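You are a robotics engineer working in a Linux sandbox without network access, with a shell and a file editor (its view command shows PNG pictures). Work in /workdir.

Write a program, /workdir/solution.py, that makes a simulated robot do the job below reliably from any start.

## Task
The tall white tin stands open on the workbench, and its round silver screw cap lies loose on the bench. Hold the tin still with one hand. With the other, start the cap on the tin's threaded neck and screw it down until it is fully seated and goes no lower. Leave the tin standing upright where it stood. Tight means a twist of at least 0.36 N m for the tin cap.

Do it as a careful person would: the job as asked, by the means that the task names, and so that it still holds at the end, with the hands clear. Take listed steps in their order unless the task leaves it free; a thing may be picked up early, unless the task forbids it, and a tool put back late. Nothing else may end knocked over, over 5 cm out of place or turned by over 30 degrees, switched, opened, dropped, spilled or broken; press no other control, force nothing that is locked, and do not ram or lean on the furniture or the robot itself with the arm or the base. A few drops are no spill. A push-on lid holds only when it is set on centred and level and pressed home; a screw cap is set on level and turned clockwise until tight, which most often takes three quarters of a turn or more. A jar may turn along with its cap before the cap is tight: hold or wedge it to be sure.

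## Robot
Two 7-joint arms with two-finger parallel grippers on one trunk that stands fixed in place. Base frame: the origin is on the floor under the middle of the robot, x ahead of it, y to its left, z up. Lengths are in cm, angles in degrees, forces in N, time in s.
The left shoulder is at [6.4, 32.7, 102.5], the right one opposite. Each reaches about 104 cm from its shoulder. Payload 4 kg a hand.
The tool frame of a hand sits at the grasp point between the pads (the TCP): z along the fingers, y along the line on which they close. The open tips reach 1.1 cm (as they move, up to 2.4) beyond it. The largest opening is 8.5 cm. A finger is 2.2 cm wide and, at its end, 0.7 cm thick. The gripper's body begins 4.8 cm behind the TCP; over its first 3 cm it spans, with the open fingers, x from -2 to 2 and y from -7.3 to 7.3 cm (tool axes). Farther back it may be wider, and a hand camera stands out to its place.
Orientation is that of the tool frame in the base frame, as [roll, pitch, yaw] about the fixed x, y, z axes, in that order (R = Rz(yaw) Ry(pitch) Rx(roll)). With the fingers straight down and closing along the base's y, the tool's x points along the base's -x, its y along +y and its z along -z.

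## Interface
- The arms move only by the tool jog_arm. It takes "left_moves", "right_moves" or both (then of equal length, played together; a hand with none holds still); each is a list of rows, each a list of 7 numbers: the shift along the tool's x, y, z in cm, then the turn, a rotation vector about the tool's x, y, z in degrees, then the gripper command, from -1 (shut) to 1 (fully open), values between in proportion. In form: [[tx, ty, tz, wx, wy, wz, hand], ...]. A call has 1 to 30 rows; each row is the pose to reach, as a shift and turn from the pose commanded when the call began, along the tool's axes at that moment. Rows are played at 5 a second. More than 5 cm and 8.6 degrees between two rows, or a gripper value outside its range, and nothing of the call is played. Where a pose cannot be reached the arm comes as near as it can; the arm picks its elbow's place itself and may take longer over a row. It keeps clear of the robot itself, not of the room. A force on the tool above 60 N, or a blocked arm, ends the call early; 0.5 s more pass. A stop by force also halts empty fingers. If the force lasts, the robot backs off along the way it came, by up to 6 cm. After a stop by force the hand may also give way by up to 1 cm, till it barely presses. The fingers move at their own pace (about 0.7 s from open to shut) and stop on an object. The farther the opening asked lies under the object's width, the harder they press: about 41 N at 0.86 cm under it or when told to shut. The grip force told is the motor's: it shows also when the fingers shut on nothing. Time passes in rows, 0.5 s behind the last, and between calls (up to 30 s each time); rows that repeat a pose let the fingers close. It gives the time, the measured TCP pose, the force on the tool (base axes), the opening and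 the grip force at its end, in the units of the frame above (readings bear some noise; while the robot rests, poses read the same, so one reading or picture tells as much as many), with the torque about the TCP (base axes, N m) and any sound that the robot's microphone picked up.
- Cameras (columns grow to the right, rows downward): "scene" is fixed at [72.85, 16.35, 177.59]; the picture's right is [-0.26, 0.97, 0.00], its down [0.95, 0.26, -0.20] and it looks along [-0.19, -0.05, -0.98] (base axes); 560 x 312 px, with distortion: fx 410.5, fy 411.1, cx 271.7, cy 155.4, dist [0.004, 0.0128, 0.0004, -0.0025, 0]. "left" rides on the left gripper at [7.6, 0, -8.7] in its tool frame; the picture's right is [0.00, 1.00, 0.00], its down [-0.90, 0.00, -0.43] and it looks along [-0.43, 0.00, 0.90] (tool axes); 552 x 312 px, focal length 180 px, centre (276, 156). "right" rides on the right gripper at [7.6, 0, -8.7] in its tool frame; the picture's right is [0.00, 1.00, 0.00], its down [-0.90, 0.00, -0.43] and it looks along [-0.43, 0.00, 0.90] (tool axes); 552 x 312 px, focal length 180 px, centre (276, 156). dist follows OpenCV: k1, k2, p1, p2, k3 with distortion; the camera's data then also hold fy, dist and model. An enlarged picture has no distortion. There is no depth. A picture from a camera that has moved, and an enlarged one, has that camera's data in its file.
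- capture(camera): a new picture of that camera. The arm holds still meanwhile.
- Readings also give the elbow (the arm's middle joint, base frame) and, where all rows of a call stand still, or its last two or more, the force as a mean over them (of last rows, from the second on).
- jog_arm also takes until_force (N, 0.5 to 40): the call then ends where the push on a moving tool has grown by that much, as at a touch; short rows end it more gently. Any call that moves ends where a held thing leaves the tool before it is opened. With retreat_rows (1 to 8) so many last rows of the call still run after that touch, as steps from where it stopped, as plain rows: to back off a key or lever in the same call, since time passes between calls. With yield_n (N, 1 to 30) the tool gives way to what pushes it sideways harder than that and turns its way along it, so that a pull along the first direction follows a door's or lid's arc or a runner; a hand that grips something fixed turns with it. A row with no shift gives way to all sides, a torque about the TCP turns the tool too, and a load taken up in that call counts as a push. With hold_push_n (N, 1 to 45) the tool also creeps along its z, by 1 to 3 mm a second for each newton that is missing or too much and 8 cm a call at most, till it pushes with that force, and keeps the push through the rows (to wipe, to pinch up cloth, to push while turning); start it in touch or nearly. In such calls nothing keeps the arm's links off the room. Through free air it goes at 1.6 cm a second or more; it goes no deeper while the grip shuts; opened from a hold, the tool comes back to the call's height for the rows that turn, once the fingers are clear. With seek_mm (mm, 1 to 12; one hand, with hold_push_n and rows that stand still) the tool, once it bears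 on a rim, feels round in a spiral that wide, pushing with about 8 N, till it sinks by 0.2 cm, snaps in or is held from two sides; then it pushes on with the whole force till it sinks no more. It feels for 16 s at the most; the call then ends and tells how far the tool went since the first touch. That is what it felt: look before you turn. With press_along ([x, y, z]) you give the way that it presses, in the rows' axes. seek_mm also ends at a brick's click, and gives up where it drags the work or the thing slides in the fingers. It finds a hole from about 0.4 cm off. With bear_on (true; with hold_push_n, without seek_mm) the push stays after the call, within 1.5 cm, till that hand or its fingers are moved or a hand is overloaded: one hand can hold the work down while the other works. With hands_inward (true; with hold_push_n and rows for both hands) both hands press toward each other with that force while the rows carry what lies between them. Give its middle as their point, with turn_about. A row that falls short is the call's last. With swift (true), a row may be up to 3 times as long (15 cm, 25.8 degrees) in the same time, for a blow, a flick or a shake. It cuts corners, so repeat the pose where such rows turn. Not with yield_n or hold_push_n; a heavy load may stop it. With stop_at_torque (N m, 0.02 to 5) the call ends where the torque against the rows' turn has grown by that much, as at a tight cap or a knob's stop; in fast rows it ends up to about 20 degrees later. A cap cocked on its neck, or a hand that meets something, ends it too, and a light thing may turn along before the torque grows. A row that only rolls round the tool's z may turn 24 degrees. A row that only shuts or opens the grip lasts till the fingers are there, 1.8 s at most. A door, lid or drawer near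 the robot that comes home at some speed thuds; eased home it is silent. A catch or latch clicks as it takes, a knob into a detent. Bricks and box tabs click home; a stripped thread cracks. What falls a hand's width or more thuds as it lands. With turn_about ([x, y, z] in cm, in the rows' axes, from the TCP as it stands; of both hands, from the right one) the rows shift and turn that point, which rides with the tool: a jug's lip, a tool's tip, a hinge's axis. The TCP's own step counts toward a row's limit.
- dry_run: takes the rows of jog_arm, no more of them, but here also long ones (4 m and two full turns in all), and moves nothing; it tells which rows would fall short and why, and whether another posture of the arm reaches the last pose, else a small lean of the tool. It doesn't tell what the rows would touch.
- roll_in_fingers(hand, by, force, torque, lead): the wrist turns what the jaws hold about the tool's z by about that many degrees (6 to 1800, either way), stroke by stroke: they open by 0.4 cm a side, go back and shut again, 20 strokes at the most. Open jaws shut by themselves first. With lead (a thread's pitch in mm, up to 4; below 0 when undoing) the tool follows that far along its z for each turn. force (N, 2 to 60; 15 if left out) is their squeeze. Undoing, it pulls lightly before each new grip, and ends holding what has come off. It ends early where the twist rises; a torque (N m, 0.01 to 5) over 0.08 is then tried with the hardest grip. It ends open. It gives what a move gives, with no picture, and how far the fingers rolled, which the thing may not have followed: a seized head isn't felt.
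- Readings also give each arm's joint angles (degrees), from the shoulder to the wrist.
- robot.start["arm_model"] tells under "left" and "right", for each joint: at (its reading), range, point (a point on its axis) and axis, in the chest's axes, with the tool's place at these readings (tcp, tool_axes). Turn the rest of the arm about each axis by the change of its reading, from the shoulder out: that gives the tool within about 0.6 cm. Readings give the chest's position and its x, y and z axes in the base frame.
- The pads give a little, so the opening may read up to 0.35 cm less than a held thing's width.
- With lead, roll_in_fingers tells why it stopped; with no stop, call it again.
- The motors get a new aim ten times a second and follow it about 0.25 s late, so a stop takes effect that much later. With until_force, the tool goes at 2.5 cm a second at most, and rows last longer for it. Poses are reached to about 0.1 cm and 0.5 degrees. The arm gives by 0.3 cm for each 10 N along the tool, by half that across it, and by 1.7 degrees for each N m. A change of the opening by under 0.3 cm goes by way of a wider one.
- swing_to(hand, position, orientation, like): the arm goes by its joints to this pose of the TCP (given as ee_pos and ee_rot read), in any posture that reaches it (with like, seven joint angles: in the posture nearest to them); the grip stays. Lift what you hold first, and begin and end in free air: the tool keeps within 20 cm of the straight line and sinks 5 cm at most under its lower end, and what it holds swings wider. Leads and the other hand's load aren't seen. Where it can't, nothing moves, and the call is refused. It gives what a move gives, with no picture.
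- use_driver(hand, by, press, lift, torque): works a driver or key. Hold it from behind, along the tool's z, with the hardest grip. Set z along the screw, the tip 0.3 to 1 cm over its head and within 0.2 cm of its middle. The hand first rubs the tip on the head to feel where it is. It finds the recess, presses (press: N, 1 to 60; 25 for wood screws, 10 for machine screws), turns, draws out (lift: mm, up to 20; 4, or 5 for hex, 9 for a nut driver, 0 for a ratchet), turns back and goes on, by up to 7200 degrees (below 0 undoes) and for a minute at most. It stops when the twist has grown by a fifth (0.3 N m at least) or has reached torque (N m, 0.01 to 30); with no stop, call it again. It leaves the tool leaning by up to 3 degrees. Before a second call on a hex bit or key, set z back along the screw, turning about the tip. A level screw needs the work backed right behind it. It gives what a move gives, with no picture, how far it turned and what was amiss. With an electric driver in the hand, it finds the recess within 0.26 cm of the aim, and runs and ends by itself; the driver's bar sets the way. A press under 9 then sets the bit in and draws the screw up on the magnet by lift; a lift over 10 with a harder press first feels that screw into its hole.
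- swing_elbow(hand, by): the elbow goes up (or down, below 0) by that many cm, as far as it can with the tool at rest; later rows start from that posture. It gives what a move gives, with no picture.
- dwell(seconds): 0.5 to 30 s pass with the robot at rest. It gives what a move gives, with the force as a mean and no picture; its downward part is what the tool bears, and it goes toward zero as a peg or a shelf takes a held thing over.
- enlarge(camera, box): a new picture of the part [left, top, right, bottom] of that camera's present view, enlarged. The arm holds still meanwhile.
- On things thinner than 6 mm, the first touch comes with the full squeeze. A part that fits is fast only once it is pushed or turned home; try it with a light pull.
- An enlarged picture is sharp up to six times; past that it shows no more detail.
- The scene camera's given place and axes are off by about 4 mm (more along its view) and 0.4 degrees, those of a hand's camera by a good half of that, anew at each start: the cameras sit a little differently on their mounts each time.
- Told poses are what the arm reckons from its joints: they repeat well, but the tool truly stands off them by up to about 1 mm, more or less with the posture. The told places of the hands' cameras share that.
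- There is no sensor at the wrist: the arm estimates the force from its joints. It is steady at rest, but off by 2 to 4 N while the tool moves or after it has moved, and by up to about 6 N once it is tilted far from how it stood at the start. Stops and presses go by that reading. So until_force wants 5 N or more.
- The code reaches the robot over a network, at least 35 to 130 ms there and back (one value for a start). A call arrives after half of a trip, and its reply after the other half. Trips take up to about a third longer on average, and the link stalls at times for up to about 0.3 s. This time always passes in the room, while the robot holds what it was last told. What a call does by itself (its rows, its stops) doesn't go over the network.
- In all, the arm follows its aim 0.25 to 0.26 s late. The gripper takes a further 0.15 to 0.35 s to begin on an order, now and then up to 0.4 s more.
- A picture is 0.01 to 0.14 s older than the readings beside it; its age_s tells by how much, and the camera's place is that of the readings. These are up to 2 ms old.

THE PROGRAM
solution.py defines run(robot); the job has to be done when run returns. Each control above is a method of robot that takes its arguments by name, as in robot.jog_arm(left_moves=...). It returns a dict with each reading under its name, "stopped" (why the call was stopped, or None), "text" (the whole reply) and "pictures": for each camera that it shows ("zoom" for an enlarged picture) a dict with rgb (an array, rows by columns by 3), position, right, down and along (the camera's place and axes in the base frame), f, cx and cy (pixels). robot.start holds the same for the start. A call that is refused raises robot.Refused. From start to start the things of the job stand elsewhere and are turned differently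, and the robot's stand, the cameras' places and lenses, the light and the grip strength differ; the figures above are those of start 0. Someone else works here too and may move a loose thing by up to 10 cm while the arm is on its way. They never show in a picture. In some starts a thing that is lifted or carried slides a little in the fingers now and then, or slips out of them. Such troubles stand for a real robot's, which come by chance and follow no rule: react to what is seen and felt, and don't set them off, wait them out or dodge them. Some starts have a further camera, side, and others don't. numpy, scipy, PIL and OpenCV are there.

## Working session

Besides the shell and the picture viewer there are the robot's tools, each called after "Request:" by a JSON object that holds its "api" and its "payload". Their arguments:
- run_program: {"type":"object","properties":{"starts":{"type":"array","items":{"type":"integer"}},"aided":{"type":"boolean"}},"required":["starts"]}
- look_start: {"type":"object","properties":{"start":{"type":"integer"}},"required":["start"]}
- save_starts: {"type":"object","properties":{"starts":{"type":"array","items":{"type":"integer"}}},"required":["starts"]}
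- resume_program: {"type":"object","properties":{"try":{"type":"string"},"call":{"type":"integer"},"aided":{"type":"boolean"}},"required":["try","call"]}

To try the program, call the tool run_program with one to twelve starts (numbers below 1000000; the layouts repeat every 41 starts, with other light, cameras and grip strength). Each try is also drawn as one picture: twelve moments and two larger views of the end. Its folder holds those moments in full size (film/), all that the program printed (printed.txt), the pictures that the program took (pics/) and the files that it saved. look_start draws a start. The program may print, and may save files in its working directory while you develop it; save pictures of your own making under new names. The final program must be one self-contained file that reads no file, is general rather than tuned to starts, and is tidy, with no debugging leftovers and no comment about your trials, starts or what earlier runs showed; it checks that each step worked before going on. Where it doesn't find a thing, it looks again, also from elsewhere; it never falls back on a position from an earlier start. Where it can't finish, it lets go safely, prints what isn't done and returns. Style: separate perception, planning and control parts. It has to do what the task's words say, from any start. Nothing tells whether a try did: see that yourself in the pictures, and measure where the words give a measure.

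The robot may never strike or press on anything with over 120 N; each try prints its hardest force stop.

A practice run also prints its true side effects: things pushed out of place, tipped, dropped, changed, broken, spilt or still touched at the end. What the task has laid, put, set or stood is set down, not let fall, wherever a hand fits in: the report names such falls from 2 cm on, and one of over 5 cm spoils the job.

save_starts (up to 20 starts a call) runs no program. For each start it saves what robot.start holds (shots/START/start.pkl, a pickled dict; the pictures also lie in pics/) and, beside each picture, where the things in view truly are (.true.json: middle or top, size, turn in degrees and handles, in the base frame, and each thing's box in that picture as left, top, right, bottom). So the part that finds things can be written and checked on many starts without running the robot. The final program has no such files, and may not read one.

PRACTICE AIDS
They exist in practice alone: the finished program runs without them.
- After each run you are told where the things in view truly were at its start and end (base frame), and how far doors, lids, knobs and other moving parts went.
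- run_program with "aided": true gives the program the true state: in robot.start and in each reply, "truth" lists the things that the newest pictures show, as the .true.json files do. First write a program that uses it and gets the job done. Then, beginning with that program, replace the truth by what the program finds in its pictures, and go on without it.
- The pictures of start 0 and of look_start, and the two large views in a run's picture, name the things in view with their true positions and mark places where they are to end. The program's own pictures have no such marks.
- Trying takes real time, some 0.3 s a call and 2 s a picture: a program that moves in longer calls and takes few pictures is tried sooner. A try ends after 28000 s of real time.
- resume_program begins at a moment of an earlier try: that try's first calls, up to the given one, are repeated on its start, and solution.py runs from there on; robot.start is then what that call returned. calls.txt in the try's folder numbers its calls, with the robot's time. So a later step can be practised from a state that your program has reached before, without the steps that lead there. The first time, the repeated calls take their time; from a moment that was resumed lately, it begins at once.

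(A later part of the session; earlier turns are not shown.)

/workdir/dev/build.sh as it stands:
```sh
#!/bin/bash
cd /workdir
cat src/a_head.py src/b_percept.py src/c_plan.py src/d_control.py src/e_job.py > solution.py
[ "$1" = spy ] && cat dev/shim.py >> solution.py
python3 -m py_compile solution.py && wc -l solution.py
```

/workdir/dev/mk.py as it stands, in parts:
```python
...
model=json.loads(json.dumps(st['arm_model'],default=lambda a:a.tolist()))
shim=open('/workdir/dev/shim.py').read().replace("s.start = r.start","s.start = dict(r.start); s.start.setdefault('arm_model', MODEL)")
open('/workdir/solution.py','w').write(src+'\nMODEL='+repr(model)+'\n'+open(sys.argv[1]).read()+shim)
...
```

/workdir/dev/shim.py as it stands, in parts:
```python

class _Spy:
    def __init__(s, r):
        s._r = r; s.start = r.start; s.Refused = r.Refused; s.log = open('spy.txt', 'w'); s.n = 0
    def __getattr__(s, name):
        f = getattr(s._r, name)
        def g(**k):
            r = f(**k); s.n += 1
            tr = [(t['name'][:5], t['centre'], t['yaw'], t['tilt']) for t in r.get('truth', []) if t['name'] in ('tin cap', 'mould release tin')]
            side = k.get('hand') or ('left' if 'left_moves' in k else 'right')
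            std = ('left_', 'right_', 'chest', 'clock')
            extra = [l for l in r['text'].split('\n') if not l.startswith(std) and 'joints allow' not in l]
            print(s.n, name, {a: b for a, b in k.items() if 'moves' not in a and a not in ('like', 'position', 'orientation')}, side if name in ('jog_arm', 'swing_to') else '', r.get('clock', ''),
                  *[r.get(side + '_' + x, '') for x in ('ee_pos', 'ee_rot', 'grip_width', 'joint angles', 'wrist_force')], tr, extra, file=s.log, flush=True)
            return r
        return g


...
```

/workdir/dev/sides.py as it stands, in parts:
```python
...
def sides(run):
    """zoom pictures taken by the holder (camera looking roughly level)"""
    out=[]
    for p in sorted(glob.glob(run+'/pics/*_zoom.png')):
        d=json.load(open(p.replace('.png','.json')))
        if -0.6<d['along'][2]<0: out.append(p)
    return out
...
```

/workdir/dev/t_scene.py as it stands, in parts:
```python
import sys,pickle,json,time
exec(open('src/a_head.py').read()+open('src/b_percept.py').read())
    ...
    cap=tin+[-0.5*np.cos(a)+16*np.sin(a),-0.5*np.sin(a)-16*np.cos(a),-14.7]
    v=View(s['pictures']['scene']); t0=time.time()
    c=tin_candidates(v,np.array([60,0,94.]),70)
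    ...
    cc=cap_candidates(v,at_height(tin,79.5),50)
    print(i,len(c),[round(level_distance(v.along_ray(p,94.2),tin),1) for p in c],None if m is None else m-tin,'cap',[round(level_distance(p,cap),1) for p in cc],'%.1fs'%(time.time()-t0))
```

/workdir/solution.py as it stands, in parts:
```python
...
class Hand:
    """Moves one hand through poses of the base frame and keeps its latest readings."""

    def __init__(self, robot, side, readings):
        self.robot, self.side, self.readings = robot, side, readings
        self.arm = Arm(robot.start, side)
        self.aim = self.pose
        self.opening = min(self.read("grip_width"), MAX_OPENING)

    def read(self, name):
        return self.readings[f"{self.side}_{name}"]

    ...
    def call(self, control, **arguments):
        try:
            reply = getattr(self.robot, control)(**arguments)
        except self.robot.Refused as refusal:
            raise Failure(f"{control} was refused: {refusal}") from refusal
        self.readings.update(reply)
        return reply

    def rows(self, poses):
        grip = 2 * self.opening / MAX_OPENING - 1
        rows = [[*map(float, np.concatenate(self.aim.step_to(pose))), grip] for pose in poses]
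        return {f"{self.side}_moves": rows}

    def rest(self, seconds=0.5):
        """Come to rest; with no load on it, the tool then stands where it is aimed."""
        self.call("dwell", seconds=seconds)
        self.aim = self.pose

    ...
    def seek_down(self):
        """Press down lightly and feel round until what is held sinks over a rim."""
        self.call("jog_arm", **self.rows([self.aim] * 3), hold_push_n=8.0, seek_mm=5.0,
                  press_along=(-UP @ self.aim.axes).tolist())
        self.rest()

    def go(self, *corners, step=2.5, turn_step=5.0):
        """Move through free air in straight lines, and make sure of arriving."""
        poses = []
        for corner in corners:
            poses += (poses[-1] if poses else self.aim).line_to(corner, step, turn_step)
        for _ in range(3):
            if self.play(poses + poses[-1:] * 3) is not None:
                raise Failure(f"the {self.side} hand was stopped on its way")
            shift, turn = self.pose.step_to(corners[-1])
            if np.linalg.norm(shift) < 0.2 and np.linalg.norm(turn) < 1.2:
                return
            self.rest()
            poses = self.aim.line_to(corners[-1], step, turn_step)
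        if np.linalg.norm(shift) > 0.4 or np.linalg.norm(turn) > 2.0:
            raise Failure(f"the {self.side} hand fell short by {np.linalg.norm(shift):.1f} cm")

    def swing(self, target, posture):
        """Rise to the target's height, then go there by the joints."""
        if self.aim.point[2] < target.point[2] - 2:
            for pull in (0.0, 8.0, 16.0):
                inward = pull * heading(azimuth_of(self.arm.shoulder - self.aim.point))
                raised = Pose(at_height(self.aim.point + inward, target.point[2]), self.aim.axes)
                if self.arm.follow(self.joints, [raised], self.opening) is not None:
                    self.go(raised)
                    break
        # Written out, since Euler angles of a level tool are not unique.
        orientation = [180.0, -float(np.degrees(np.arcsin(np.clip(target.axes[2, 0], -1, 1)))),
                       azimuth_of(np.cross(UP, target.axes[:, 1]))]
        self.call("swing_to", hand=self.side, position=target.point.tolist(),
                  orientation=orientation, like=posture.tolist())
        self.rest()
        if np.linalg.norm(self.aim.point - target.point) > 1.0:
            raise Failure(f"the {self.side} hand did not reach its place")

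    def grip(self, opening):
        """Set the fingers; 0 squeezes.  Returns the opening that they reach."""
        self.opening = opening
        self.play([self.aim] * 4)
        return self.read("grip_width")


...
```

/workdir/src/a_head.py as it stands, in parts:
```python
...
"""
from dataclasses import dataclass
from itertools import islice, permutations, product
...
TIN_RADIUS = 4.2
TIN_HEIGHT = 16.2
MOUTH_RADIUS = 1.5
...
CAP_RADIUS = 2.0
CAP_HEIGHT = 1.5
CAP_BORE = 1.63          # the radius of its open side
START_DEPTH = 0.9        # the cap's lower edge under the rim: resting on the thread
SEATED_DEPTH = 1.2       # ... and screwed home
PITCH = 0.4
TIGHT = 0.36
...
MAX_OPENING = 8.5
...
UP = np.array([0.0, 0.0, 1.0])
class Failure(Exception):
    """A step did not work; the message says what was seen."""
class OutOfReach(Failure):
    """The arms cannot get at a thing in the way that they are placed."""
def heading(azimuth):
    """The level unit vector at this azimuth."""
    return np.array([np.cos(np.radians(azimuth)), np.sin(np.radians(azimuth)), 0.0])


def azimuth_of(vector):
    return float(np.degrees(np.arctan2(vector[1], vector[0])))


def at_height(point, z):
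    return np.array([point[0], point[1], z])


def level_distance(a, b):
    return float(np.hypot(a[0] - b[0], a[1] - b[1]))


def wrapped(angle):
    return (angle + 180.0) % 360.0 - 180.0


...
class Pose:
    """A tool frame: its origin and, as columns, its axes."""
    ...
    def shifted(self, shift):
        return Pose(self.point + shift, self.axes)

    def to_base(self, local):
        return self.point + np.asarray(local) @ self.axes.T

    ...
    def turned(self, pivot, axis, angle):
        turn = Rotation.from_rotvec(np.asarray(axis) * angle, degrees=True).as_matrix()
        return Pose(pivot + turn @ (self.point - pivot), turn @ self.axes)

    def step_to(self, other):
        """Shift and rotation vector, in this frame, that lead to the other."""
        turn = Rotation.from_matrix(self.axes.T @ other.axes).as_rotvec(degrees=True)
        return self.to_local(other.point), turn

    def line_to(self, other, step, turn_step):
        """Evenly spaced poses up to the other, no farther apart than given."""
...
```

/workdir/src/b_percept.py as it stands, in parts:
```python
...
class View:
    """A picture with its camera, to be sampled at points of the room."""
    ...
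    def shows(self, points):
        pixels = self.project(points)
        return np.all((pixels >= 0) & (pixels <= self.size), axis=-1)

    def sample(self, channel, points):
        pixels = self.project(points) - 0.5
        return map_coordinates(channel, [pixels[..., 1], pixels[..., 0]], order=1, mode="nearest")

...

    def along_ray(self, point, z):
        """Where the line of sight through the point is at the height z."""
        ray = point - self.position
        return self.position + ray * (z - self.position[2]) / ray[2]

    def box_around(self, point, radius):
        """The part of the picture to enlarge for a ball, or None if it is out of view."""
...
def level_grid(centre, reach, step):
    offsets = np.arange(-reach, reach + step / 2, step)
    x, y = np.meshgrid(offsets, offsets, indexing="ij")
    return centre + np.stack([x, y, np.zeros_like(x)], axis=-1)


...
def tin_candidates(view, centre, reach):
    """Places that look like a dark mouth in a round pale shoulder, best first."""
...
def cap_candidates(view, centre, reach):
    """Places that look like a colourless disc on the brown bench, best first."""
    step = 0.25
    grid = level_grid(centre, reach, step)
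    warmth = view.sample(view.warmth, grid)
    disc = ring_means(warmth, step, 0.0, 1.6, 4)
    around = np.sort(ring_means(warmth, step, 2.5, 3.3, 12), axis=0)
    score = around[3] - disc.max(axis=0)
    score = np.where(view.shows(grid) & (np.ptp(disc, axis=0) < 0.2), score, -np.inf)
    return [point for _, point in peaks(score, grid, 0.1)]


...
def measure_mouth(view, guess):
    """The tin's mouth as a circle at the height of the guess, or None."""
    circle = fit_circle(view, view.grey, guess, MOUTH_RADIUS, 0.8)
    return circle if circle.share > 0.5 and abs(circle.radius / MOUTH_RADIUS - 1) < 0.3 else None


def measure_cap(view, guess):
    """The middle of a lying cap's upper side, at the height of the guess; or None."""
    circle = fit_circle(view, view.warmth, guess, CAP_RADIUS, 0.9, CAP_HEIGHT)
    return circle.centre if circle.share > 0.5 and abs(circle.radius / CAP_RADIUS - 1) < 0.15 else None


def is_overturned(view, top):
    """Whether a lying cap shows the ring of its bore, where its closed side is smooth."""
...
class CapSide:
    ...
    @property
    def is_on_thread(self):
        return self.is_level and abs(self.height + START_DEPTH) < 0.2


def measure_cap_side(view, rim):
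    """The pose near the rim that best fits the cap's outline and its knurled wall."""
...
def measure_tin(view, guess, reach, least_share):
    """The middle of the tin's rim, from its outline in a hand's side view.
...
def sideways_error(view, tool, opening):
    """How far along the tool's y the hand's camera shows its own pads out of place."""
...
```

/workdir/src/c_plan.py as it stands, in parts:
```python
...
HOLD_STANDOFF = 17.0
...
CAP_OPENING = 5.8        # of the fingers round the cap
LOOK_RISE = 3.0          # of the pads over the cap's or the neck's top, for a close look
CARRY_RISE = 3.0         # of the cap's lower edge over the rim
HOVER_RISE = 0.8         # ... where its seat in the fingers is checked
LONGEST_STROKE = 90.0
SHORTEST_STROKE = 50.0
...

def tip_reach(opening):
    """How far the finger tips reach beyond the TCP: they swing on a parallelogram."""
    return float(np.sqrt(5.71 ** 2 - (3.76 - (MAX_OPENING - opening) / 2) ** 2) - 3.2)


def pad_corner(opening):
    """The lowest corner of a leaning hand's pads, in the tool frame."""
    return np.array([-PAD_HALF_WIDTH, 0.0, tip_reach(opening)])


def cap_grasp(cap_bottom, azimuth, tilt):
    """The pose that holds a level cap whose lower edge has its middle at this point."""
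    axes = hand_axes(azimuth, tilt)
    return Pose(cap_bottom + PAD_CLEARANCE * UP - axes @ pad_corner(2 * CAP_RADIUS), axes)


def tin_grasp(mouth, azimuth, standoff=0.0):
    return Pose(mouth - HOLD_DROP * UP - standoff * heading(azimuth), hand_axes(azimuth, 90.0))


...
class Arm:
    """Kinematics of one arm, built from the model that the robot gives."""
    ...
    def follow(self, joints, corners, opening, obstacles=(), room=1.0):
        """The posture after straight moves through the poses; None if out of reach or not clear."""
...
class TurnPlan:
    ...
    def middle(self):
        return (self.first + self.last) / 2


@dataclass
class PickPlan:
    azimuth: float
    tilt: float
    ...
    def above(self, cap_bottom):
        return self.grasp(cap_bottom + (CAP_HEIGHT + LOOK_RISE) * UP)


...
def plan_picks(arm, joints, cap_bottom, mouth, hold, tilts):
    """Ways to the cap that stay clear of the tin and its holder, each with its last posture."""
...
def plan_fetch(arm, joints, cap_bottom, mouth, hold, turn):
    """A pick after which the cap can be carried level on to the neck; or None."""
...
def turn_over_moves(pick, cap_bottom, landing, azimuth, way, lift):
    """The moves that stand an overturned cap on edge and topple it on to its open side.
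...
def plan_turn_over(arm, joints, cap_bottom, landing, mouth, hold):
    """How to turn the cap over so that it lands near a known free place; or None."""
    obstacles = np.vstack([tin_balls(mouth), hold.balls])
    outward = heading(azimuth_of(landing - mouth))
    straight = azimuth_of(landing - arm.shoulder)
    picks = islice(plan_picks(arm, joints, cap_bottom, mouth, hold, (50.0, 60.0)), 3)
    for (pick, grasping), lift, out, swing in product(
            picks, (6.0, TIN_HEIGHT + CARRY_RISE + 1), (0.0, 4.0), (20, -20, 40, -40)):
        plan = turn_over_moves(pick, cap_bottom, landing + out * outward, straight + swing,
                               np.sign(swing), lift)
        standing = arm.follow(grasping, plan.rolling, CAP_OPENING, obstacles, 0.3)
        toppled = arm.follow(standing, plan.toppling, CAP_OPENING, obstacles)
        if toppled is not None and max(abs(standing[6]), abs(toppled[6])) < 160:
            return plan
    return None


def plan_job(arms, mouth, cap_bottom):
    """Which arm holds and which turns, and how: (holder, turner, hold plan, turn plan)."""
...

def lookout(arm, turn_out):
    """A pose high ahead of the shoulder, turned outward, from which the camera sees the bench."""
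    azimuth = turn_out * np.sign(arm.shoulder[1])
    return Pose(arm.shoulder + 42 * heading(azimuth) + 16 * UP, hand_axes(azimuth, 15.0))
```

```bash
cd /workdir && python3 - <<'EOF'
p='src/c_plan.py'; s=open(p).read()
s=s.replace('''def lookout(arm, turn_out):''','''def plan_rise(arm, joints, tool, z):
    """The tool at the height z, drawn toward the shoulder no more than it must be; or None."""
    inward = heading(azimuth_of(arm.shoulder - tool.point))
    raised = (Pose(at_height(tool.point + pull * inward, z), tool.axes) for pull in (0.0, 8.0, 16.0))
    return next((pose for pose in raised if arm.follow(joints, [pose], MAX_OPENING) is not None), None)


def recentred(grasp, side, neck):
    """The grasp that brings a cap, seen slid between the pads, level and centred over the neck."""
    axis = grasp.axes[:, 1]
    share = axis @ side.toward
    slid = np.cross(UP, axis) * side.offset / share + side.height * UP
    return grasp.turned(neck + slid, axis, -side.tilt / share).shifted(HOVER_RISE * UP - slid)


def arc_round(neck, tilt, azimuths, depths):
    """Grasps on the cap along a screw line, from one azimuth and depth to another."""
    count = int(np.ceil(abs(azimuths[1] - azimuths[0]) / 4)) + 2
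    return [cap_grasp(neck - depth * UP, azimuth, tilt)
            for azimuth, depth in np.linspace(*zip(azimuths, depths), count)[1:]]


def lookout(arm, turn_out):''')
s=s.replace('''    outward = heading(azimuth_of(landing - mouth))
    straight = azimuth_of(landing - arm.shoulder)
    picks = islice(plan_picks(arm, joints, cap_bottom, mouth, hold, (50.0, 60.0)), 3)
    for (pick, grasping), lift, out, swing in product(
            picks, (6.0, TIN_HEIGHT + CARRY_RISE + 1), (0.0, 4.0), (20, -20, 40, -40)):
        plan = turn_over_moves(pick, cap_bottom, landing + out * outward, straight + swing,
                               np.sign(swing), lift)
''','''    straight = azimuth_of(landing - arm.shoulder)
    outward, nearer = 4 * heading(azimuth_of(landing - mouth)), -6 * heading(straight)
    picks = islice(plan_picks(arm, joints, cap_bottom, mouth, hold, (50.0, 60.0)), 3)
    for (pick, grasping), lift, shift, swing in product(
            picks, (6.0, TIN_HEIGHT + CARRY_RISE + 1), (0.0, outward, nearer, outward + nearer),
            (20, -20, 40, -40)):
        plan = turn_over_moves(pick, cap_bottom, landing + shift, straight + swing, np.sign(swing), lift)
''')
s=s.replace('''        toppled = arm.follow(standing, plan.toppling, CAP_OPENING, obstacles)
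        if toppled is not None and max(abs(standing[6]), abs(toppled[6])) < 160:
            return plan''','''        toppled = arm.follow(standing, plan.toppling, CAP_OPENING, obstacles)
        if arm.follow(toppled, plan.unrolling, CAP_OPENING, obstacles, 0.3) is not None \\
                and max(abs(standing[6]), abs(toppled[6])) < 160:
            return plan''')
open(p,'w').write(s)

p='src/b_percept.py'; s=open(p).read()
s=s.replace('''    def along_ray(self, point, z):
        """Where the line of sight through the point is at the height z."""
        ray = point - self.position
        return self.position + ray * (z - self.position[2]) / ray[2]

''','')
s=s.replace('''def measure_cap(view, guess):''','''def split_bias(azimuths, sightings):
    """A point seen by a hand's camera from several azimuths, apart from that camera's own error.

    Returns the point's x and y and the error ahead and to the left; None if the views disagree.
    """
    system = np.vstack([np.column_stack([np.eye(2), heading(azimuth)[:2], heading(azimuth + 90)[:2]])
                        for azimuth in azimuths])
    seen = np.concatenate([sighting[:2] for sighting in sightings])
    solution = np.linalg.lstsq(system, seen, rcond=None)[0]
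    dbg("bias", solution, system @ solution - seen)
    return None if np.abs(system @ solution - seen).max() > 0.15 else (solution[:2], solution[2:])


def measure_cap(view, guess):''')
open(p,'w').write(s)
EOF
cat > src/d_control.py <<'EOF'
# ================================================================= control

class Camera:
    """Takes the pictures of one camera and looks for things in them."""

    def __init__(self, robot, name):
        self.robot, self.name, self.view = robot, name, None

    def look(self):
        self.view = View(self.robot.capture(camera=self.name)["pictures"][self.name])
        return self.view

    def look_closer(self, point, radius):
        """An enlarged picture of a ball; None if the last look does not show it."""
        box = self.view.box_around(point, radius)
        return box and View(self.robot.enlarge(camera=self.name, box=box)["pictures"]["zoom"])

    def find_tin(self, centre):
        """The middle of the open tin's rim, its distance taken from its size; or None."""
        for guess in tin_candidates(self.look(), centre, 70.0)[:4]:
            zoom = self.look_closer(guess, 6.0)
            mouth = zoom and measure_mouth(zoom, guess)
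            if mouth:
                return zoom.position + (mouth.centre - zoom.position) * MOUTH_RADIUS / mouth.radius
        return None

    def find_cap(self, centre, reach):
        """The lying cap near a point of the bench: its lower side's middle and a close picture."""
        for guess in cap_candidates(self.look(), centre + CAP_HEIGHT * UP, reach):
            zoom = self.look_closer(guess, 3.5)
            top = zoom and measure_cap(zoom, guess)
            if top is not None:
                return top - CAP_HEIGHT * UP, zoom
        return None


class Hand:
    """Moves one hand through poses of the base frame and keeps its latest readings."""

    def __init__(self, robot, side, readings):
        self.robot, self.side, self.readings = robot, side, readings
        self.arm, self.camera = Arm(robot.start, side), Camera(robot, side)
        self.aim = self.pose
        self.opening = min(self.read("grip_width"), MAX_OPENING)

    def read(self, name):
        return self.readings[f"{self.side}_{name}"]

    @property
    def pose(self):
        axes = Rotation.from_euler("xyz", self.read("ee_rot"), degrees=True).as_matrix()
        return Pose(np.array(self.read("ee_pos")), axes)

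    @property
    def joints(self):
        return np.array(self.read("joint angles"))

    def holds(self, width):
        return self.opening == 0 and abs(self.read("grip_width") - width) < 0.6

    def call(self, control, **arguments):
        try:
            reply = getattr(self.robot, control)(**arguments)
        except self.robot.Refused as refusal:
            raise Failure(f"{control} was refused: {refusal}") from refusal
        self.readings.update(reply)
        return reply

    def rows(self, poses):
        grip = 2 * self.opening / MAX_OPENING - 1
        rows = [[*map(float, np.concatenate(self.aim.step_to(pose))), grip] for pose in poses]
        return {f"{self.side}_moves": rows}

    def rest(self):
        """Come to rest; with no load on it, the tool then stands where it is aimed."""
        self.call("dwell", seconds=0.5)
        self.aim = self.pose

    def play(self, poses, **stops):
        """Run through the poses.  Returns why that was stopped, or None."""
        for first in range(0, len(poses), 30):
            part = poses[first:first + 30]
            stopped = self.call("jog_arm", **self.rows(part), **stops)["stopped"]
            self.aim = self.pose if stopped else part[-1]
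            if stopped:
                return stopped
        return None

    def move(self, poses):
        """Run through the poses and settle at the last; any stop is a failure."""
        stopped = self.play(poses + poses[-1:] * 3)
        if stopped:
            self.rest()
            raise Failure(stopped)

    def go(self, *corners, step=2.5):
        """Move through free air in straight lines, and make sure of arriving."""
        for _ in range(3):
            poses = []
            for corner in corners:
                poses += (poses[-1] if poses else self.aim).line_to(corner, step, 5.0)
            self.move(poses)
            shift, turn = map(np.linalg.norm, self.pose.step_to(corners[-1]))
            if shift < 0.2 and turn < 1.2:
                return
            self.rest()
            corners = corners[-1:]
        if shift > 0.4 or turn > 2.0:
            raise Failure(f"the {self.side} hand fell short by {shift:.1f} cm and {turn:.0f} degrees")

    def feel(self, shift, step=0.15, force=6.0):
        """Shift slowly.  Returns the pose at which the hand met something, else None."""
        target = self.aim.shifted(shift)
        if not self.play(self.aim.line_to(target, step, 2.0) + [target] * 2, until_force=force):
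            return None
        stopped_at = self.aim
        self.rest()
        return max(stopped_at, self.aim, key=lambda pose: pose.point @ shift)

    def seek_down(self):
        """Press down lightly and feel round until what is held sinks over a rim."""
        self.call("jog_arm", **self.rows([self.aim] * 3), hold_push_n=8.0, seek_mm=5.0,
                  press_along=(-UP @ self.aim.axes).tolist())
        self.rest()

    def swing(self, target, posture):
        """Rise to the target's height, then go there by the joints."""
        if self.aim.point[2] < target.point[2] - 2:
            raised = plan_rise(self.arm, self.joints, self.aim, target.point[2])
            self.go(raised or Pose(at_height(self.aim.point, target.point[2]), self.aim.axes))
        # Written out, since Euler angles of a level tool are not unique.
        orientation = [180.0, -float(np.degrees(np.arcsin(np.clip(target.axes[2, 0], -1, 1)))),
                       azimuth_of(np.cross(UP, target.axes[:, 1]))]
        self.call("swing_to", hand=self.side, position=target.point.tolist(),
                  orientation=orientation, like=posture.tolist())
        self.rest()
        if np.linalg.norm(self.aim.point - target.point) > 1.0:
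            raise Failure(f"the {self.side} hand did not reach its place")

    def grip(self, opening):
        """Set the fingers; 0 squeezes."""
        self.opening = opening
        self.move([self.aim])


class Holder:
    """The hand that holds the tin still and watches its neck from the side."""

    def __init__(self, hand, plan):
        self.hand, self.plan = hand, plan
        self.way_out = None      # a pose clear of the tin, once the hand is down beside it
        self.mouth = None        # the rim's middle as the arm has it
        self.rim = None          # ... and as the camera sees it
        self.bare_score = None   # of the neck with no cap on it

    @property
    def has_tin(self):
        return self.hand.holds(2 * TIN_RADIUS)

    def take(self, rim):
        """Close in on the tin, with a new look at each stage, and grip it."""
        hand, azimuth = self.hand, self.plan.azimuth
        hand.swing(self.plan.entry, self.plan.posture)
        hand.opening = MAX_OPENING
        self.way_out = tin_grasp(rim + 3 * UP, azimuth, HOLD_STANDOFF)
        hand.go(self.way_out)
        for reach, least_share, standoff in ((4.5, 0.7, 9.0), (1.2, 0.7, 3.5), (0.8, 0.6, 3.5)):
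            view = hand.camera.look()
            rim = measure_tin(view, rim, reach, least_share)
            if rim is None:
                raise Failure("the tin is not where it was seen")
            error = sideways_error(view, hand.pose, hand.read("grip_width")) * hand.pose.axes[:, 1]
            hand.go(tin_grasp(rim - error, azimuth, standoff), step=1.5)
        if hand.feel(3.5 * heading(azimuth), 0.2, 10.0):
            raise Failure("the open fingers met the tin")
        hand.grip(0.0)
        if not self.has_tin:
            raise Failure("the fingers did not get the tin")
        gripped = measure_tin(hand.camera.look(), rim, 0.8, 0.5)
        self.mouth, self.rim = rim - error, rim if gripped is None else gripped
        self.bare_score = self.measure_neck().score

    def measure_neck(self):
        side = measure_cap_side(self.hand.camera.look_closer(self.rim + 0.4 * UP, 3.0), self.rim)
        dbg("side", side)
        return side

    def see_cap(self):
        """The cap on or just over the neck, or None."""
        side = self.measure_neck()
        return side if side.score > self.bare_score + 0.3 else None

    def release(self):
        """Open the fingers and draw them straight back."""
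        hand = self.hand
        if self.way_out:
            hand.grip(MAX_OPENING)
            hand.rest()
            hand.go(hand.aim.shifted(-3.5 * hand.aim.axes[:, 2]), step=0.25)
            hand.go(self.way_out)
            self.way_out = None

    def sees_tin_standing(self):
        return measure_tin(self.hand.camera.look(), self.rim, 2.0, 0.6) is not None


class Turner:
    """The hand that fetches the cap, sets it on the neck and turns it."""

    def __init__(self, hand, plan, holder):
        self.hand, self.plan, self.holder = hand, plan, holder
        self.neck = None         # the rim's middle as this arm has it
        self.bias = None         # of this hand's camera: ahead and to the left
        self.pick = None         # the way that the hand last went down to the bench
        self.picked_at = None
        self.depth = START_DEPTH

    @property
    def has_cap(self):
        return self.hand.holds(2 * CAP_RADIUS)

    @property
    def is_at_neck(self):
        return level_distance(self.hand.aim.point, self.holder.mouth) < TIN_RADIUS

    def over_neck(self, rise, tilt):
        return cap_grasp(self.neck + rise * UP, self.plan.side_on, tilt)

    def squeeze_cap(self):
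        self.hand.grip(0.0)
        if not self.has_cap:
            raise Failure("the fingers did not get the cap")

    def locate_neck(self):
        """Look down on the mouth from three sides."""
        hand, plan, mouth = self.hand, self.plan, self.holder.mouth
        hand.swing(plan.entry, plan.posture)
        hand.opening = CAP_OPENING
        azimuths, circles = (plan.first, plan.last, plan.middle), []
        for azimuth in azimuths:
            hand.go(*[cap_grasp(mouth + LOOK_RISE * UP, way, plan.tilt) for way in (plan.middle, azimuth)])
            hand.camera.look()
            circles.append(measure_mouth(hand.camera.look_closer(mouth, 3.0), mouth))
        found = all(circles) and split_bias(azimuths, [circle.centre for circle in circles])
        if not found:
            raise Failure("the tin's mouth is not seen clearly from above")
        self.neck, self.bias = np.append(found[0], mouth[2]), found[1]

    def hover(self, pick, cap):
        """Bring the open fingers just over the cap.  Returns its place and if it is overturned."""
        hand, expected = self.hand, cap
        hand.opening = CAP_OPENING
        hand.go(pick.high)
        self.pick = pick
        error = self.bias @ [heading(pick.azimuth), heading(pick.azimuth + 90)]
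        for _ in range(3):
            hand.go(pick.above(cap))
            top, zoom = hand.camera.find_cap(cap, 8.0) or (None, None)
            dbg("hover", cap, top)
            if top is None or level_distance(top, expected) > 2.5:
                break
            cap, before = top - error, cap
            if level_distance(cap, before) < 0.8:
                return cap, is_overturned(zoom, top + CAP_HEIGHT * UP)
        raise Failure("the cap is not where it was seen")

    def grip_lying(self, cap):
        """Feel for the bench beside the cap, and grip the cap just above it."""
        hand, pick = self.hand, self.pick
        hand.go(pick.grasp(cap + (CAP_HEIGHT + 0.5) * UP), step=1.0)
        touch = hand.feel(-(CAP_HEIGHT + 2.0) * UP)
        bench = touch and touch.to_base(pad_corner(CAP_OPENING))[2]
        dbg("bench", bench, cap)
        if touch is None or abs(bench - cap[2]) > 0.6:
            raise Failure("the fingers did not come down on the bench beside the cap")
        self.picked_at, self.neck[2] = at_height(cap, bench), bench + TIN_HEIGHT
        hand.go(pick.grasp(self.picked_at), step=0.3)
        self.squeeze_cap()

    def turn_over(self, cap, landing):
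        """Stand the overturned cap on edge and topple it on to its open side."""
        hand, holder = self.hand, self.holder
        hand.go(self.pick.high)
        plan = plan_turn_over(hand.arm, hand.joints, cap, landing, holder.mouth, holder.plan)
        if plan is None:
            raise OutOfReach("there is no room to turn the cap over")
        self.grip_lying(self.hover(plan.pick, cap)[0])
        hand.go(*plan.rolling, step=1.5)
        hand.feel(-1.8 * UP)
        hand.grip(CAP_OPENING)
        hand.go(plan.toppling[0], step=1.0)
        hand.grip(0.0)
        hand.go(*plan.toppling[1:], step=0.4)
        hand.go(*plan.unrolling)
        self.withdraw()

    def fetch(self, cap, landing):
        """Carry the cap over the neck; False if it lay overturned and was turned over instead."""
        hand, holder = self.hand, self.holder
        pick = plan_fetch(hand.arm, hand.joints, cap, holder.mouth, holder.plan, self.plan)
        if pick is None:
            raise OutOfReach("the free hand cannot get at the cap")
        cap, overturned = self.hover(pick, cap)
        if overturned:
            self.turn_over(cap, landing)
            return False
        self.grip_lying(cap)
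        hand.go(pick.above(self.picked_at), pick.high, self.over_neck(CARRY_RISE, pick.tilt), step=1.5)
        return True

    def lift_off(self, side):
        """Take a cap that sits askew off the neck."""
        hand = self.hand
        place = side.offset * np.cross(UP, side.toward) + side.height * UP
        hand.opening = CAP_OPENING
        hand.go(self.over_neck(CARRY_RISE, self.plan.tilt))
        hand.go(self.over_neck(0.0, self.plan.tilt).shifted(place), step=0.5)
        self.squeeze_cap()
        if hand.feel((CARRY_RISE - side.height) * UP, force=10.0):
            hand.grip(CAP_OPENING)
            raise Failure("the cap is stuck askew on the neck")

    def set_on(self):
        """Lower the held cap over the neck until it rests on the thread, and let go of it."""
        hand = self.hand
        grasp = self.over_neck(HOVER_RISE, tilt_of(hand.aim))
        for _ in range(3):
            hand.go(grasp, step=1.0)
            side = self.holder.see_cap()
            if side is None:
                raise Failure("the cap is not seen over the neck")
            if side.is_level and abs(side.offset) < 0.25:
                break
            grasp = recentred(grasp, side, self.neck)
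        on_rim = hand.aim.point[2] - side.height
        touch = hand.feel(-(side.height + SEATED_DEPTH + 0.5) * UP)
        dbg("touch", touch and on_rim - touch.point[2], on_rim - hand.aim.point[2])
        if touch and on_rim - touch.point[2] < 0.4:
            hand.seek_down()
            touch = hand.aim
            dbg("seek", on_rim - touch.point[2])
        if not self.has_cap or touch is None or on_rim - touch.point[2] < 0.4:
            raise Failure("the cap did not go over the neck")
        hand.grip(CAP_OPENING)
        self.depth = START_DEPTH
        self.rise()

    def twist(self):
        """The clockwise twist between the hands, as the mean of several readings of both."""
        readings = []
        for _ in range(4):
            self.hand.call("dwell", seconds=0.5)
            readings.append([self.hand.read("moment")[2], -self.holder.hand.read("moment")[2]])
        dbg("twist", np.mean(readings, axis=0), np.std(readings, axis=0))
        return float(np.mean(readings))

    def stroke(self, sweep):
        """Grip the cap, turn it clockwise by the sweep and let go.  Returns the twist it bore."""
        hand, plan = self.hand, self.plan
        begin, end = plan.middle + sweep / 2, plan.middle - sweep / 2
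        present = begin + wrapped(azimuth_of(hand.aim.axes[:, 0]) - begin)
        hand.opening = CAP_OPENING
        hand.go(*arc_round(self.neck, plan.tilt, (present, begin), (self.depth, self.depth)), step=1.0)
        self.squeeze_cap()
        depths = self.depth, np.clip(self.depth + PITCH * sweep / 360, START_DEPTH, SEATED_DEPTH)
        hand.move(arc_round(self.neck, plan.tilt, (begin, end), np.add(depths, PRESS_DEPTH)))
        loaded = self.twist()
        hand.grip(CAP_OPENING)
        self.depth = depths[1]
        if not self.holder.has_tin:
            raise Failure("the tin slipped out of the holding hand")
        return loaded - self.twist()

    def rise(self):
        """Lift the open fingers off the cap, out of the holder's view of it."""
        hand = self.hand
        hand.rest()
        hand.go(hand.aim.shifted((START_DEPTH + CARRY_RISE) * UP), step=1.0)

    def put_back(self):
        """Set the held cap down where it was picked up."""
        hand, pick = self.hand, self.pick
        if self.is_at_neck:
            hand.go(self.over_neck(CARRY_RISE, pick.tilt), pick.high, step=1.5)
        hand.go(pick.above(self.picked_at), step=1.5)
        hand.feel(-(CAP_HEIGHT + LOOK_RISE + 1.0) * UP)
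        hand.grip(CAP_OPENING)

    def withdraw(self):
        """Put down what is held and go back to the entry, high over everything."""
        hand = self.hand
        if self.has_cap and self.pick:
            self.put_back()
        hand.grip(CAP_OPENING)
        if hand.aim.point[2] < self.holder.mouth[2] + CARRY_RISE:
            self.rise()
            if self.pick and not self.is_at_neck:
                hand.go(self.pick.high)
        hand.swing(self.plan.entry, self.plan.posture)


EOF
cat > src/e_job.py <<'EOF'
# ================================================================= the job

ATTEMPTS = 10
MOST_STROKES = 24
FIRM_SWEEP = 30.0        # of a stroke once the cap resists
RESISTING = 0.22         # the twist from which it is taken to do so


class Job:
    """Holds the tin, starts the cap and screws it down; each step can be taken up again."""

    def __init__(self, robot):
        readings = dict(robot.start)
        self.hands = {side: Hand(robot, side, readings) for side in ("left", "right")}
        self.fixed_cameras = [Camera(robot, name) for name in robot.start["pictures"]
                              if name not in self.hands]
        self.workplace = np.array(robot.start["chest position"]) + [55.0, 0.0, -8.0]
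        self.holder = self.turner = None
        self.cap = None          # where the lying cap was seen, until a hand goes for it
        self.cap_home = None     # where it lay first: a free place on the bench
        self.strokes = 0

    def cameras(self, free_hands):
        """Each camera as it stands; then again, with the free hands moved to other places."""
        yield from self.fixed_cameras + [hand.camera for hand in self.hands.values()]
        for turn_out in (0.0, 40.0, -25.0):
            for hand in free_hands:
                pose = lookout(hand.arm, turn_out)
                posture = hand.arm.posture(pose)
                with suppress(Failure):
                    if posture is not None:
                        hand.swing(pose, posture)
                        yield hand.camera
            yield from self.fixed_cameras

    def find_tin(self):
        for camera in self.cameras(self.hands.values()):
            mouth = camera.find_tin(self.workplace)
            if mouth is not None:
                return mouth
        raise Failure("the open tin is not found")

    def find_cap(self, mouth, free_hands):
        for camera in self.cameras(free_hands):
            found = camera.find_cap(mouth - TIN_HEIGHT * UP, 45.0)
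            if found:
                return found[0]
        raise Failure("the cap is not found on the bench")

    def hold_tin(self):
        mouth = self.find_tin()
        self.cap = self.find_cap(mouth, self.hands.values())
        dbg("survey", mouth, self.cap)
        holder, turner, hold, turn = plan_job([hand.arm for hand in self.hands.values()], mouth, self.cap)
        self.holder = Holder(self.hands[holder], hold)
        self.turner = Turner(self.hands[turner], turn, self.holder)
        self.holder.take(mouth)
        if self.cap_home is None:
            self.cap_home = self.cap

    def fetch_cap(self):
        turner, mouth = self.turner, self.holder.mouth
        bench = mouth[2] - TIN_HEIGHT
        for _ in range(3):
            cap, self.cap = self.cap, None
            if cap is None:
                cap = self.find_cap(mouth, [turner.hand])
                turner.withdraw()
            if turner.fetch(at_height(cap, bench), at_height(self.cap_home, bench)):
                return
        raise Failure("the cap still lies overturned")

    def start_cap(self):
        """Have the cap rest level on the thread."""
        if self.turner.neck is None:
            self.turner.locate_neck()
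        side = self.holder.see_cap()
        for _ in range(3):
            if side and side.is_started:
                return
            if side:
                self.turner.lift_off(side)
            else:
                self.fetch_cap()
            self.turner.set_on()
            side = self.holder.see_cap()
        if not (side and side.is_started):
            raise Failure("the cap does not rest level on the thread")

    def screw_down(self):
        """Turn until two strokes in a row bear the full twist, and see that the cap is home."""
        turner, twists = self.turner, [0.0, 0.0]
        while min(twists[-2:]) < TIGHT:
            if self.strokes == MOST_STROKES:
                raise Failure("the cap does not grow tight")
            self.strokes += 1
            twists.append(turner.stroke(FIRM_SWEEP if twists[-1] > RESISTING else turner.plan.sweep))
            dbg("stroke", self.strokes, twists[-1])
        turner.rise()
        side = self.holder.see_cap()
        if not (side and side.is_seated):
            raise Failure("the cap is tight but not seen fully seated")

    def carry_out(self):
        if not (self.holder and self.holder.has_tin):
            self.hold_tin()
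        self.start_cap()
        self.screw_down()

    def clear_hands(self, keep_tin):
        """Take the turning hand away and, unless the tin is to be kept, the holding hand."""
        if self.holder and self.holder.mouth is not None:
            with suppress(Failure):
                self.turner.withdraw()
        if self.holder and not (keep_tin and self.holder.has_tin):
            with suppress(Failure):
                self.holder.release()


def run(robot):
    job = Job(robot)
    for _ in range(ATTEMPTS):
        try:
            job.carry_out()
        except Failure as failure:
            print(f"Setback: {failure}.")
            job.clear_hands(keep_tin=not isinstance(failure, OutOfReach))
        else:
            job.clear_hands(keep_tin=False)
            standing = job.holder.sees_tin_standing()
            print("The cap is seated and tight" + (
                ", and the tin stands where it stood." if standing else "; the tin is not seen in its place."))
            return
    job.clear_hands(keep_tin=False)
    print("Not done: the cap is not screwed down tight.")
EOF
python3 - <<'EOF'
p='/workdir/src/a_head.py'; s=open(p).read()
s=s.replace("from dataclasses import dataclass","from contextlib import suppress\nfrom dataclasses import dataclass")
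s=s.replace("START_DEPTH = 0.9 ","START_DEPTH = 0.85").replace("SEATED_DEPTH = 1.2 ","SEATED_DEPTH = 1.15")
open(p,'w').write(s)
p='/workdir/src/b_percept.py'; s=open(p).read()
s=s.replace('''    def is_on_thread(self):
        return self.is_level and abs(self.height + START_DEPTH) < 0.2
''','''    def is_started(self):
        return self.is_level and self.height < 0.25 - START_DEPTH

    @property
    def is_seated(self):
        return self.is_level and self.height < -(START_DEPTH + SEATED_DEPTH) / 2
''')
open(p,'w').write(s)
p='/workdir/src/c_plan.py'; s=open(p).read()
s=s.replace('''LONGEST_STROKE = 90.0''','''PRESS_DEPTH = 0.15       # the hand leads the cap down its thread by this much
LONGEST_STROKE = 90.0''')
s=s.replace('''        return (self.first + self.last) / 2
''','''        return (self.first + self.last) / 2

    @property
    def sweep(self):
        return self.first - self.last
''')
s=s.replace('''def tip_reach(opening):''','''def tilt_of(tool):
    return float(np.degrees(np.arcsin(np.clip(tool.axes[2, 0], -1, 1))))


def tip_reach(opening):''')
open(p,'w').write(s)
p='/workdir/src/d_control.py'; s=open(p).read()
s=s.replace('''        orientation = [180.0, -float(np.degrees(np.arcsin(np.clip(target.axes[2, 0], -1, 1)))),
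                       azimuth_of(np.cross(UP, target.axes[:, 1]))]
''','''        orientation = [180.0, -tilt_of(target), azimuth_of(np.cross(UP, target.axes[:, 1]))]
''')
open(p,'w').write(s)
p='/workdir/dev/shim.py'; s=open(p).read()
s=s.replace("class _Spy:",'''_dbgf = open('dbg.txt', 'w')


def dbg(*a):
    with np.printoptions(precision=2, suppress=True, linewidth=200):
        import re
        print(_N[0], re.sub(r'(\\d\\.\\d{3})\\d+', r'\\1', ' '.join(str(x) for x in a)), file=_dbgf, flush=True)


_N = [0]


class _Spy:''').replace("s.n += 1","s.n += 1; _N[0] = s.n")
open(p,'w').write(s)
EOF
sed -i 's/^import sys,pickle,json,time/import sys,pickle,json,time\ndef dbg(*a): pass/; s/v.along_ray(p,94.2)/(v.position+(p-v.position)*(94.2-v.position[2])\/(p[2]-v.position[2]))/; s/None if m is None else m-tin/None if m is None else v.position+(m.centre-v.position)*1.5\/m.radius-tin/' dev/t_scene.py
python3 dev/t_plan2.py | cut -c1-150; python3 dev/t_scene.py; bash dev/build.sh spy
```

```text
0 (71.0, 13.0) right hold -42 tilt 40 85..-5 side 48 | pick 24 40 pull 0 | 0.3s flip (24, 50.0, 44, 0, 87) 0.1s
1 (68.0, 10.0) right hold -46 tilt 40 85..-5 side 44 | pick 23 40 pull 0 | 0.3s flip (23, 50.0, 43, 0, 87) 0.1s
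3 (71.0, -8.0) right hold -57 tilt 40 71..-19 side 33 | pick 10 40 pull 0 | 0.2s flip (10, 50.0, 30, 0, 87) 0.1s
4 (71.0, 6.0) right hold -48 tilt 40 81..-9 side 42 | pick 20 40 pull 0 | 0.2s flip (20, 50.0, 40, 0, 87) 0.1s
5 (50.0, -36.0) right hold -83 tilt 25 46..-44 side 7 | pick -24 25 pull 0 | 0.3s flip (21, 50.0, -4, 0, 87) 0.2s
6 (68.0, 2.0) right hold -51 tilt 40 80..-10 side 39 | pick 18 40 pull 0 | 0.3s flip (18, 50.0, 38, 0, 87) 0.1s
10 (78.0, 6.0) right hold -46 tilt 40 68..-2 side 44 | pick 18 40 pull 0 | 0.2s flip (18, 50.0, 38, 6, 87) 0.2s
12 (68.0, 17.0) right hold -40 tilt 40 89..-1 side 50 | pick 28 40 pull 0 | 0.3s flip (28, 50.0, 48, 0, 87) 0.2s
13 (71.0, -1.0) right hold -53 tilt 40 76..-14 side 37 | pick 15 40 pull 0 | 0.3s flip (15, 50.0, 35, 0, 87) 0.1s
15 (44.0, -41.0) right hold -88 tilt 25 38..-52 side 2 | pick -32 25 pull 0 | 0.4s flip (13, 50.0, 8, 4, 87) 0.5s
16 (64.0, 6.0) right hold -50 tilt 40 84..-6 side 40 | pick 22 40 pull 0 | 0.4s flip (22, 50.0, 42, 0, 87) 0.1s
23 (75.0, -5.0) right hold -54 tilt 40 72..-18 side 36 | pick 12 40 pull 0 | 0.2s flip (12, 50.0, 32, 0, 87) 0.1s
24 (75.0, 17.0) right hold -38 tilt 40 66..6 side 52 | pick 26 40 pull 0 | 0.2s flip (26, 50.0, 46, 6, 87) 0.3s
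25 (75.0, 2.0) right hold -49 tilt 40 77..-13 side 41 | pick 17 40 pull 0 | 0.2s flip (17, 50.0, 37, 0, 87) 0.1s
26 (64.0, 13.0) right hold -54 tilt 40 88..-2 side 36 | pick 27 40 pull 0 | 0.3s flip (27, 50.0, 47, 0, 87) 0.1s
38 (64.0, -1.0) right hold -55 tilt 40 79..-11 side 35 | pick 16 40 pull 0 | 0.3s flip (16, 50.0, 36, 0, 87) 0.1s
0 3 [0.7, 0.4, 1.0] [-0.44  0.43 -3.11] cap [0.8, 60.3, 61.9] 1.6s
1 3 [0.5, 0.5, 0.6] [ 0.14 -0.51 -1.65] cap [0.7, 61.8] 1.6s
2 8 [0.3, 0.2, 55.4, 0.3, 54.7, 52.8, 52.8, 54.3] [-0.12  0.57 -3.65] cap [0.3, 61.8, 60.5] 1.6s
3 7 [0.6, 0.4, 0.5, 54.2, 54.3, 52.2, 52.2] [-0.01  0.16 -4.87] cap [0.6, 38.3, 72.8] 1.6s
4 8 [0.4, 0.6, 0.4, 57.2, 56.8, 54.7, 54.9, 56.5] [-0.31  0.64 -3.9 ] cap [0.5, 61.4] 1.6s
5 3 [0.3, 0.1, 0.3] [-0.53 -0.21 -4.3 ] cap [0.2] 1.6s
6 3 [0.4, 0.5, 0.2] [-0.23 -0.47 -3.12] cap [0.6, 59.4] 1.6s
7 3 [0.5, 0.4, 0.6] [-0.17  0.19 -2.52] cap [0.3, 60.3, 61.8] 1.5s
8 3 [0.5, 0.5, 0.6] [ 0.12  0.23 -4.17] cap [0.4] 1.6s
9 3 [1.6, 1.4, 1.5] [ 0.81  0.33 -5.59] cap [1.8, 61.8, 59.2] 1.5s
10 8 [0.8, 0.6, 56.0, 55.8, 0.6, 55.6, 54.1, 53.6] [ 0.54 -0.43 -3.65] cap [0.6, 57.3, 58.7] 1.8s
11 3 [0.4, 0.2, 0.3] [-0.49  0.83 -4.  ] cap [0.5, 60.9] 1.5s
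12 3 [1.6, 1.4, 1.3] [-0.54 -1.49 -3.65] cap [1.3, 57.9, 63.0] 2.0s
13 8 [0.5, 0.3, 0.4, 56.3, 56.4, 54.6, 54.3, 55.8] [ 0.4   0.57 -2.2 ] cap [0.7, 40.4, 61.1] 1.5s
14 4 [0.6, 0.6, 0.5, 41.3] [ 0.56 -1.29 -5.12] cap [0.9] 1.5s
15 3 [0.4, 0.5, 0.5] [-0.99 -0.23 -3.75] cap [0.2] 1.5s
16 3 [1.0, 0.8, 0.9] [ 0.04  0.04 -6.6 ] cap [1.1, 61.8, 59.8] 1.5s
17 9 [0.2, 0.2, 0.2, 57.5, 57.8, 57.4, 55.6, 42.3, 42.0] [-0.46  0.72 -3.04] cap [0.3, 39.5, 60.2] 1.6s
18 3 [0.6, 0.7, 0.5] [-0.11 -0.59 -3.41] cap [0.4, 59.5] 1.6s
19 8 [1.0, 1.0, 55.3, 55.1, 1.0, 52.9, 53.0, 54.7] [ 0.52 -0.61 -0.93] cap [1.0, 39.1, 61.8] 1.8s
20 3 [1.4, 1.1, 1.2] [ 1.2   0.32 -2.76] cap [1.6, 61.8, 59.6] 1.6s
21 8 [0.5, 0.6, 0.4, 56.1, 54.8, 54.3, 40.4, 56.0] [-0.06  0.84 -4.61] cap [0.7, 60.6, 61.9] 1.9s
22 3 [0.6, 0.6, 0.6] [-0.04 -0.07 -2.5 ] cap [57.7, 0.6, 60.1] 1.7s
23 7 [0.3, 0.4, 0.3, 55.8, 53.4, 55.6, 53.5] [-0.36  1.19 -5.22] cap [0.5, 39.1, 60.8] 1.7s
24 3 [0.1, 0.1, 0.2] [ 0.12 -0.06 -2.57] cap [0.1] 1.7s
25 3 [0.5, 0.6, 0.3] [ 0.96  0.14 -4.04] cap [0.5] 1.6s
26 3 [0.5, 0.4, 0.5] [-0.1   0.39 -1.96] cap [0.7] 1.5s
27 3 [0.6, 0.6, 0.6] [-0.31  0.34 -5.42] cap [0.7, 61.9, 59.8] 1.5s
28 3 [0.8, 1.0, 1.1] [ 0.42  0.08 -4.57] cap [0.7] 1.5s
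29 4 [1.1, 1.0, 0.9, 37.1] [ 0.1   0.41 -5.27] cap [1.1, 7.0] 1.5s
30 7 [0.4, 0.4, 0.5, 35.9, 51.9, 39.6, 40.0] [-0.38  0.15 -3.18] cap [0.3, 60.3, 61.9] 1.5s
31 8 [0.5, 0.6, 0.5, 57.8, 57.9, 42.0, 55.7, 37.8] [-0.3   0.94 -6.01] cap [0.8, 61.9, 60.3] 1.6s
32 4 [0.4, 0.4, 0.3, 42.8] [-1.06  0.48 -4.72] cap [0.5, 60.4] 1.4s
33 3 [0.5, 0.2, 0.1] [ 0.7  -0.05 -4.89] cap [0.3, 61.8, 63.0] 1.4s
34 9 [0.3, 0.2, 55.7, 56.0, 0.2, 52.2, 52.2, 55.2, 52.4] [ 0.56  0.29 -6.16] cap [0.5, 38.7, 61.8] 1.5s
35 3 [0.2, 0.3, 0.1] [-0.25 -0.2  -2.78] cap [0.1, 59.4] 1.5s
36 6 [0.4, 0.5, 0.5, 56.2, 55.9, 56.4] [ 0.49  0.33 -5.94] cap [0.5, 61.8] 1.5s
37 3 [0.6, 0.5, 0.6] [-0.16 -0.11 -5.11] cap [0.3, 59.3, 65.4] 1.5s
38 3 [0.1, 0.2, 0.2] [ 0.11 -0.2  -4.1 ] cap [0.3] 1.5s
39 7 [0.6, 0.7, 0.7, 52.5, 52.6, 38.6, 38.2] [-0.36 -0.01 -2.92] cap [0.5, 38.4, 61.9] 1.5s
1312 solution.py
```

```bash
cd /workdir && python3 - <<'EOF'
p='/workdir/src/b_percept.py'; s=open(p).read()
s=s.replace('''    score = around[3] - disc.max(axis=0)
    score = np.where(view.shows(grid) & (np.ptp(disc, axis=0) < 0.2), score, -np.inf)
''','''    within = view.shows(grid) & (np.linalg.norm(grid - centre, axis=-1) < reach)
    score = np.where(within & (np.ptp(disc, axis=0) < 0.2), around[3] - disc.max(axis=0), -np.inf)
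''').replace('''    grid = level_grid(centre, reach, step)
    warmth = view.sample(view.warmth, grid)
    disc''','''    grid = level_grid(centre, reach + 3.5, step)
    warmth = view.sample(view.warmth, grid)
    disc''')
open(p,'w').write(s)
EOF
sed -i 's/hand.camera.find_cap(cap, 8.0)/hand.camera.find_cap(cap, 4.0)/' src/d_control.py
bash dev/build.sh spy
```

```text
1312 solution.py
```

Request:
{"api": "run_program", "payload": {"starts": [6,5,10], "aided": true}}

```text
start 6: the program ran to its end; ended at 205 s after 110 calls; force stops 0; side effects: none; picture: runs/015_start6/film.png
truly, at the start (base frame, cm): mould release tin middle [67.5, 2.5, 86.1], turned -45.0 degrees
truly, at the end (base frame, cm): mould release tin middle [67.5, 2.5, 86.1], turned -52.0 degrees; tin cap middle [67.5, 2.5, 93.8], turned 62.0 degrees; good bin middle [67.2, 47.4, 81.0], turned -43.0 degrees; reject bin middle [58.0, 56.6, 81.0], turned -45.0 degrees; raw component middle [94.1, 35.7, 78.7], turned -38.0 degrees; batch card middle [96.9, 0.0, 78.0], turned -42.0 degrees; ink pad middle [85.9, 49.9, 78.8], turned -45.0 degrees
The cap is seated and tight, and the tin stands where it stood.

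start 5: the program ran to its end; ended at 410 s after 205 calls; force stops 0; side effects: none; picture: runs/015_start5/film.png
truly, at the start (base frame, cm): mould release tin middle [49.5, -36.0, 86.1], turned -90.0 degrees; tin cap middle [49.0, -52.0, 78.7], turned -90.0 degrees
truly, at the end (base frame, cm): mould release tin middle [49.5, -36.1, 86.1], turned -86.0 degrees; tin cap middle [49.5, -36.1, 93.8], turned -104.0 degrees; good bin middle [81.0, -4.0, 81.0], turned -88.0 degrees
truly, parts that move: first near bristle tips slides from 0 (shut) to 28 (open) mm: -0 at the start, -0 to -0 on the way, -0 at the end; second near bristle tips slides from 0 (shut) to 28 (open) mm: -0 at the start, -0 to -0 on the way, -0 at the end; first near bristle tuft turns from 0 (shut) to 50 (open) degrees: 0 at the start, 0 to 0 on the way, 0 at the end; second near bristle tuft turns from 0 (shut) to 50 (open) degrees: -0 at the start, -0 to -0 on the way, -0 at the end; first left bristle tips slides from 0 (shut) to 28 (open) mm: -0 at the start, -0 to -0 on the way, -0 at the end; first left bristle tuft turns from 0 (shut) to 50 (open) degrees: 0 at the start, 0 to 0 on the way, 0 at the end; near nipper jaw turns from 0 (shut) to 7 (open) degrees: 7 at the start, 7 to 7 on the way, 7 at the end; second left bristle tips slides from 0 (shut) to 28 (open) mm: -0 at the start, -0 to -0 on the way, -0 at the end
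Setback: stopped in row 20 (right hand): the held thing left the tool; the commanded pose is now the measured one.
The cap is seated and tight, and the tin stands where it stood.

start 10: the program ran to its end; ended at 215 s after 123 calls; force stops 0; side effects: none; picture: runs/015_start10/film.png
truly, at the start (base frame, cm): mould release tin middle [78.1, 6.0, 86.1], turned -45.0 degrees
truly, at the end (base frame, cm): mould release tin middle [78.1, 6.0, 86.1], turned -45.0 degrees; tin cap middle [78.1, 6.0, 93.8], turned 71.0 degrees; good bin middle [77.8, 50.9, 81.0], turned -43.0 degrees; reject bin middle [68.6, 60.1, 81.0], turned -45.0 degrees; batch card middle [107.5, 3.6, 78.0], turned -42.0 degrees; raw component middle [104.7, 39.3, 78.7], turned -38.0 degrees
truly, parts that move: first near bristle tips slides from 0 (shut) to 28 (open) mm: -0 at the start, -0 to -0 on the way, -0 at the end; second near bristle tips slides from 0 (shut) to 28 (open) mm: -0 at the start, -0 to -0 on the way, -0 at the end; first near bristle tuft turns from 0 (shut) to 50 (open) degrees: 0 at the start, 0 to 0 on the way, 0 at the end; second near bristle tuft turns from 0 (shut) to 50 (open) degrees: -0 at the start, -0 to -0 on the way, -0 at the end
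The cap is seated and tight, and the tin stands where it stood.
```

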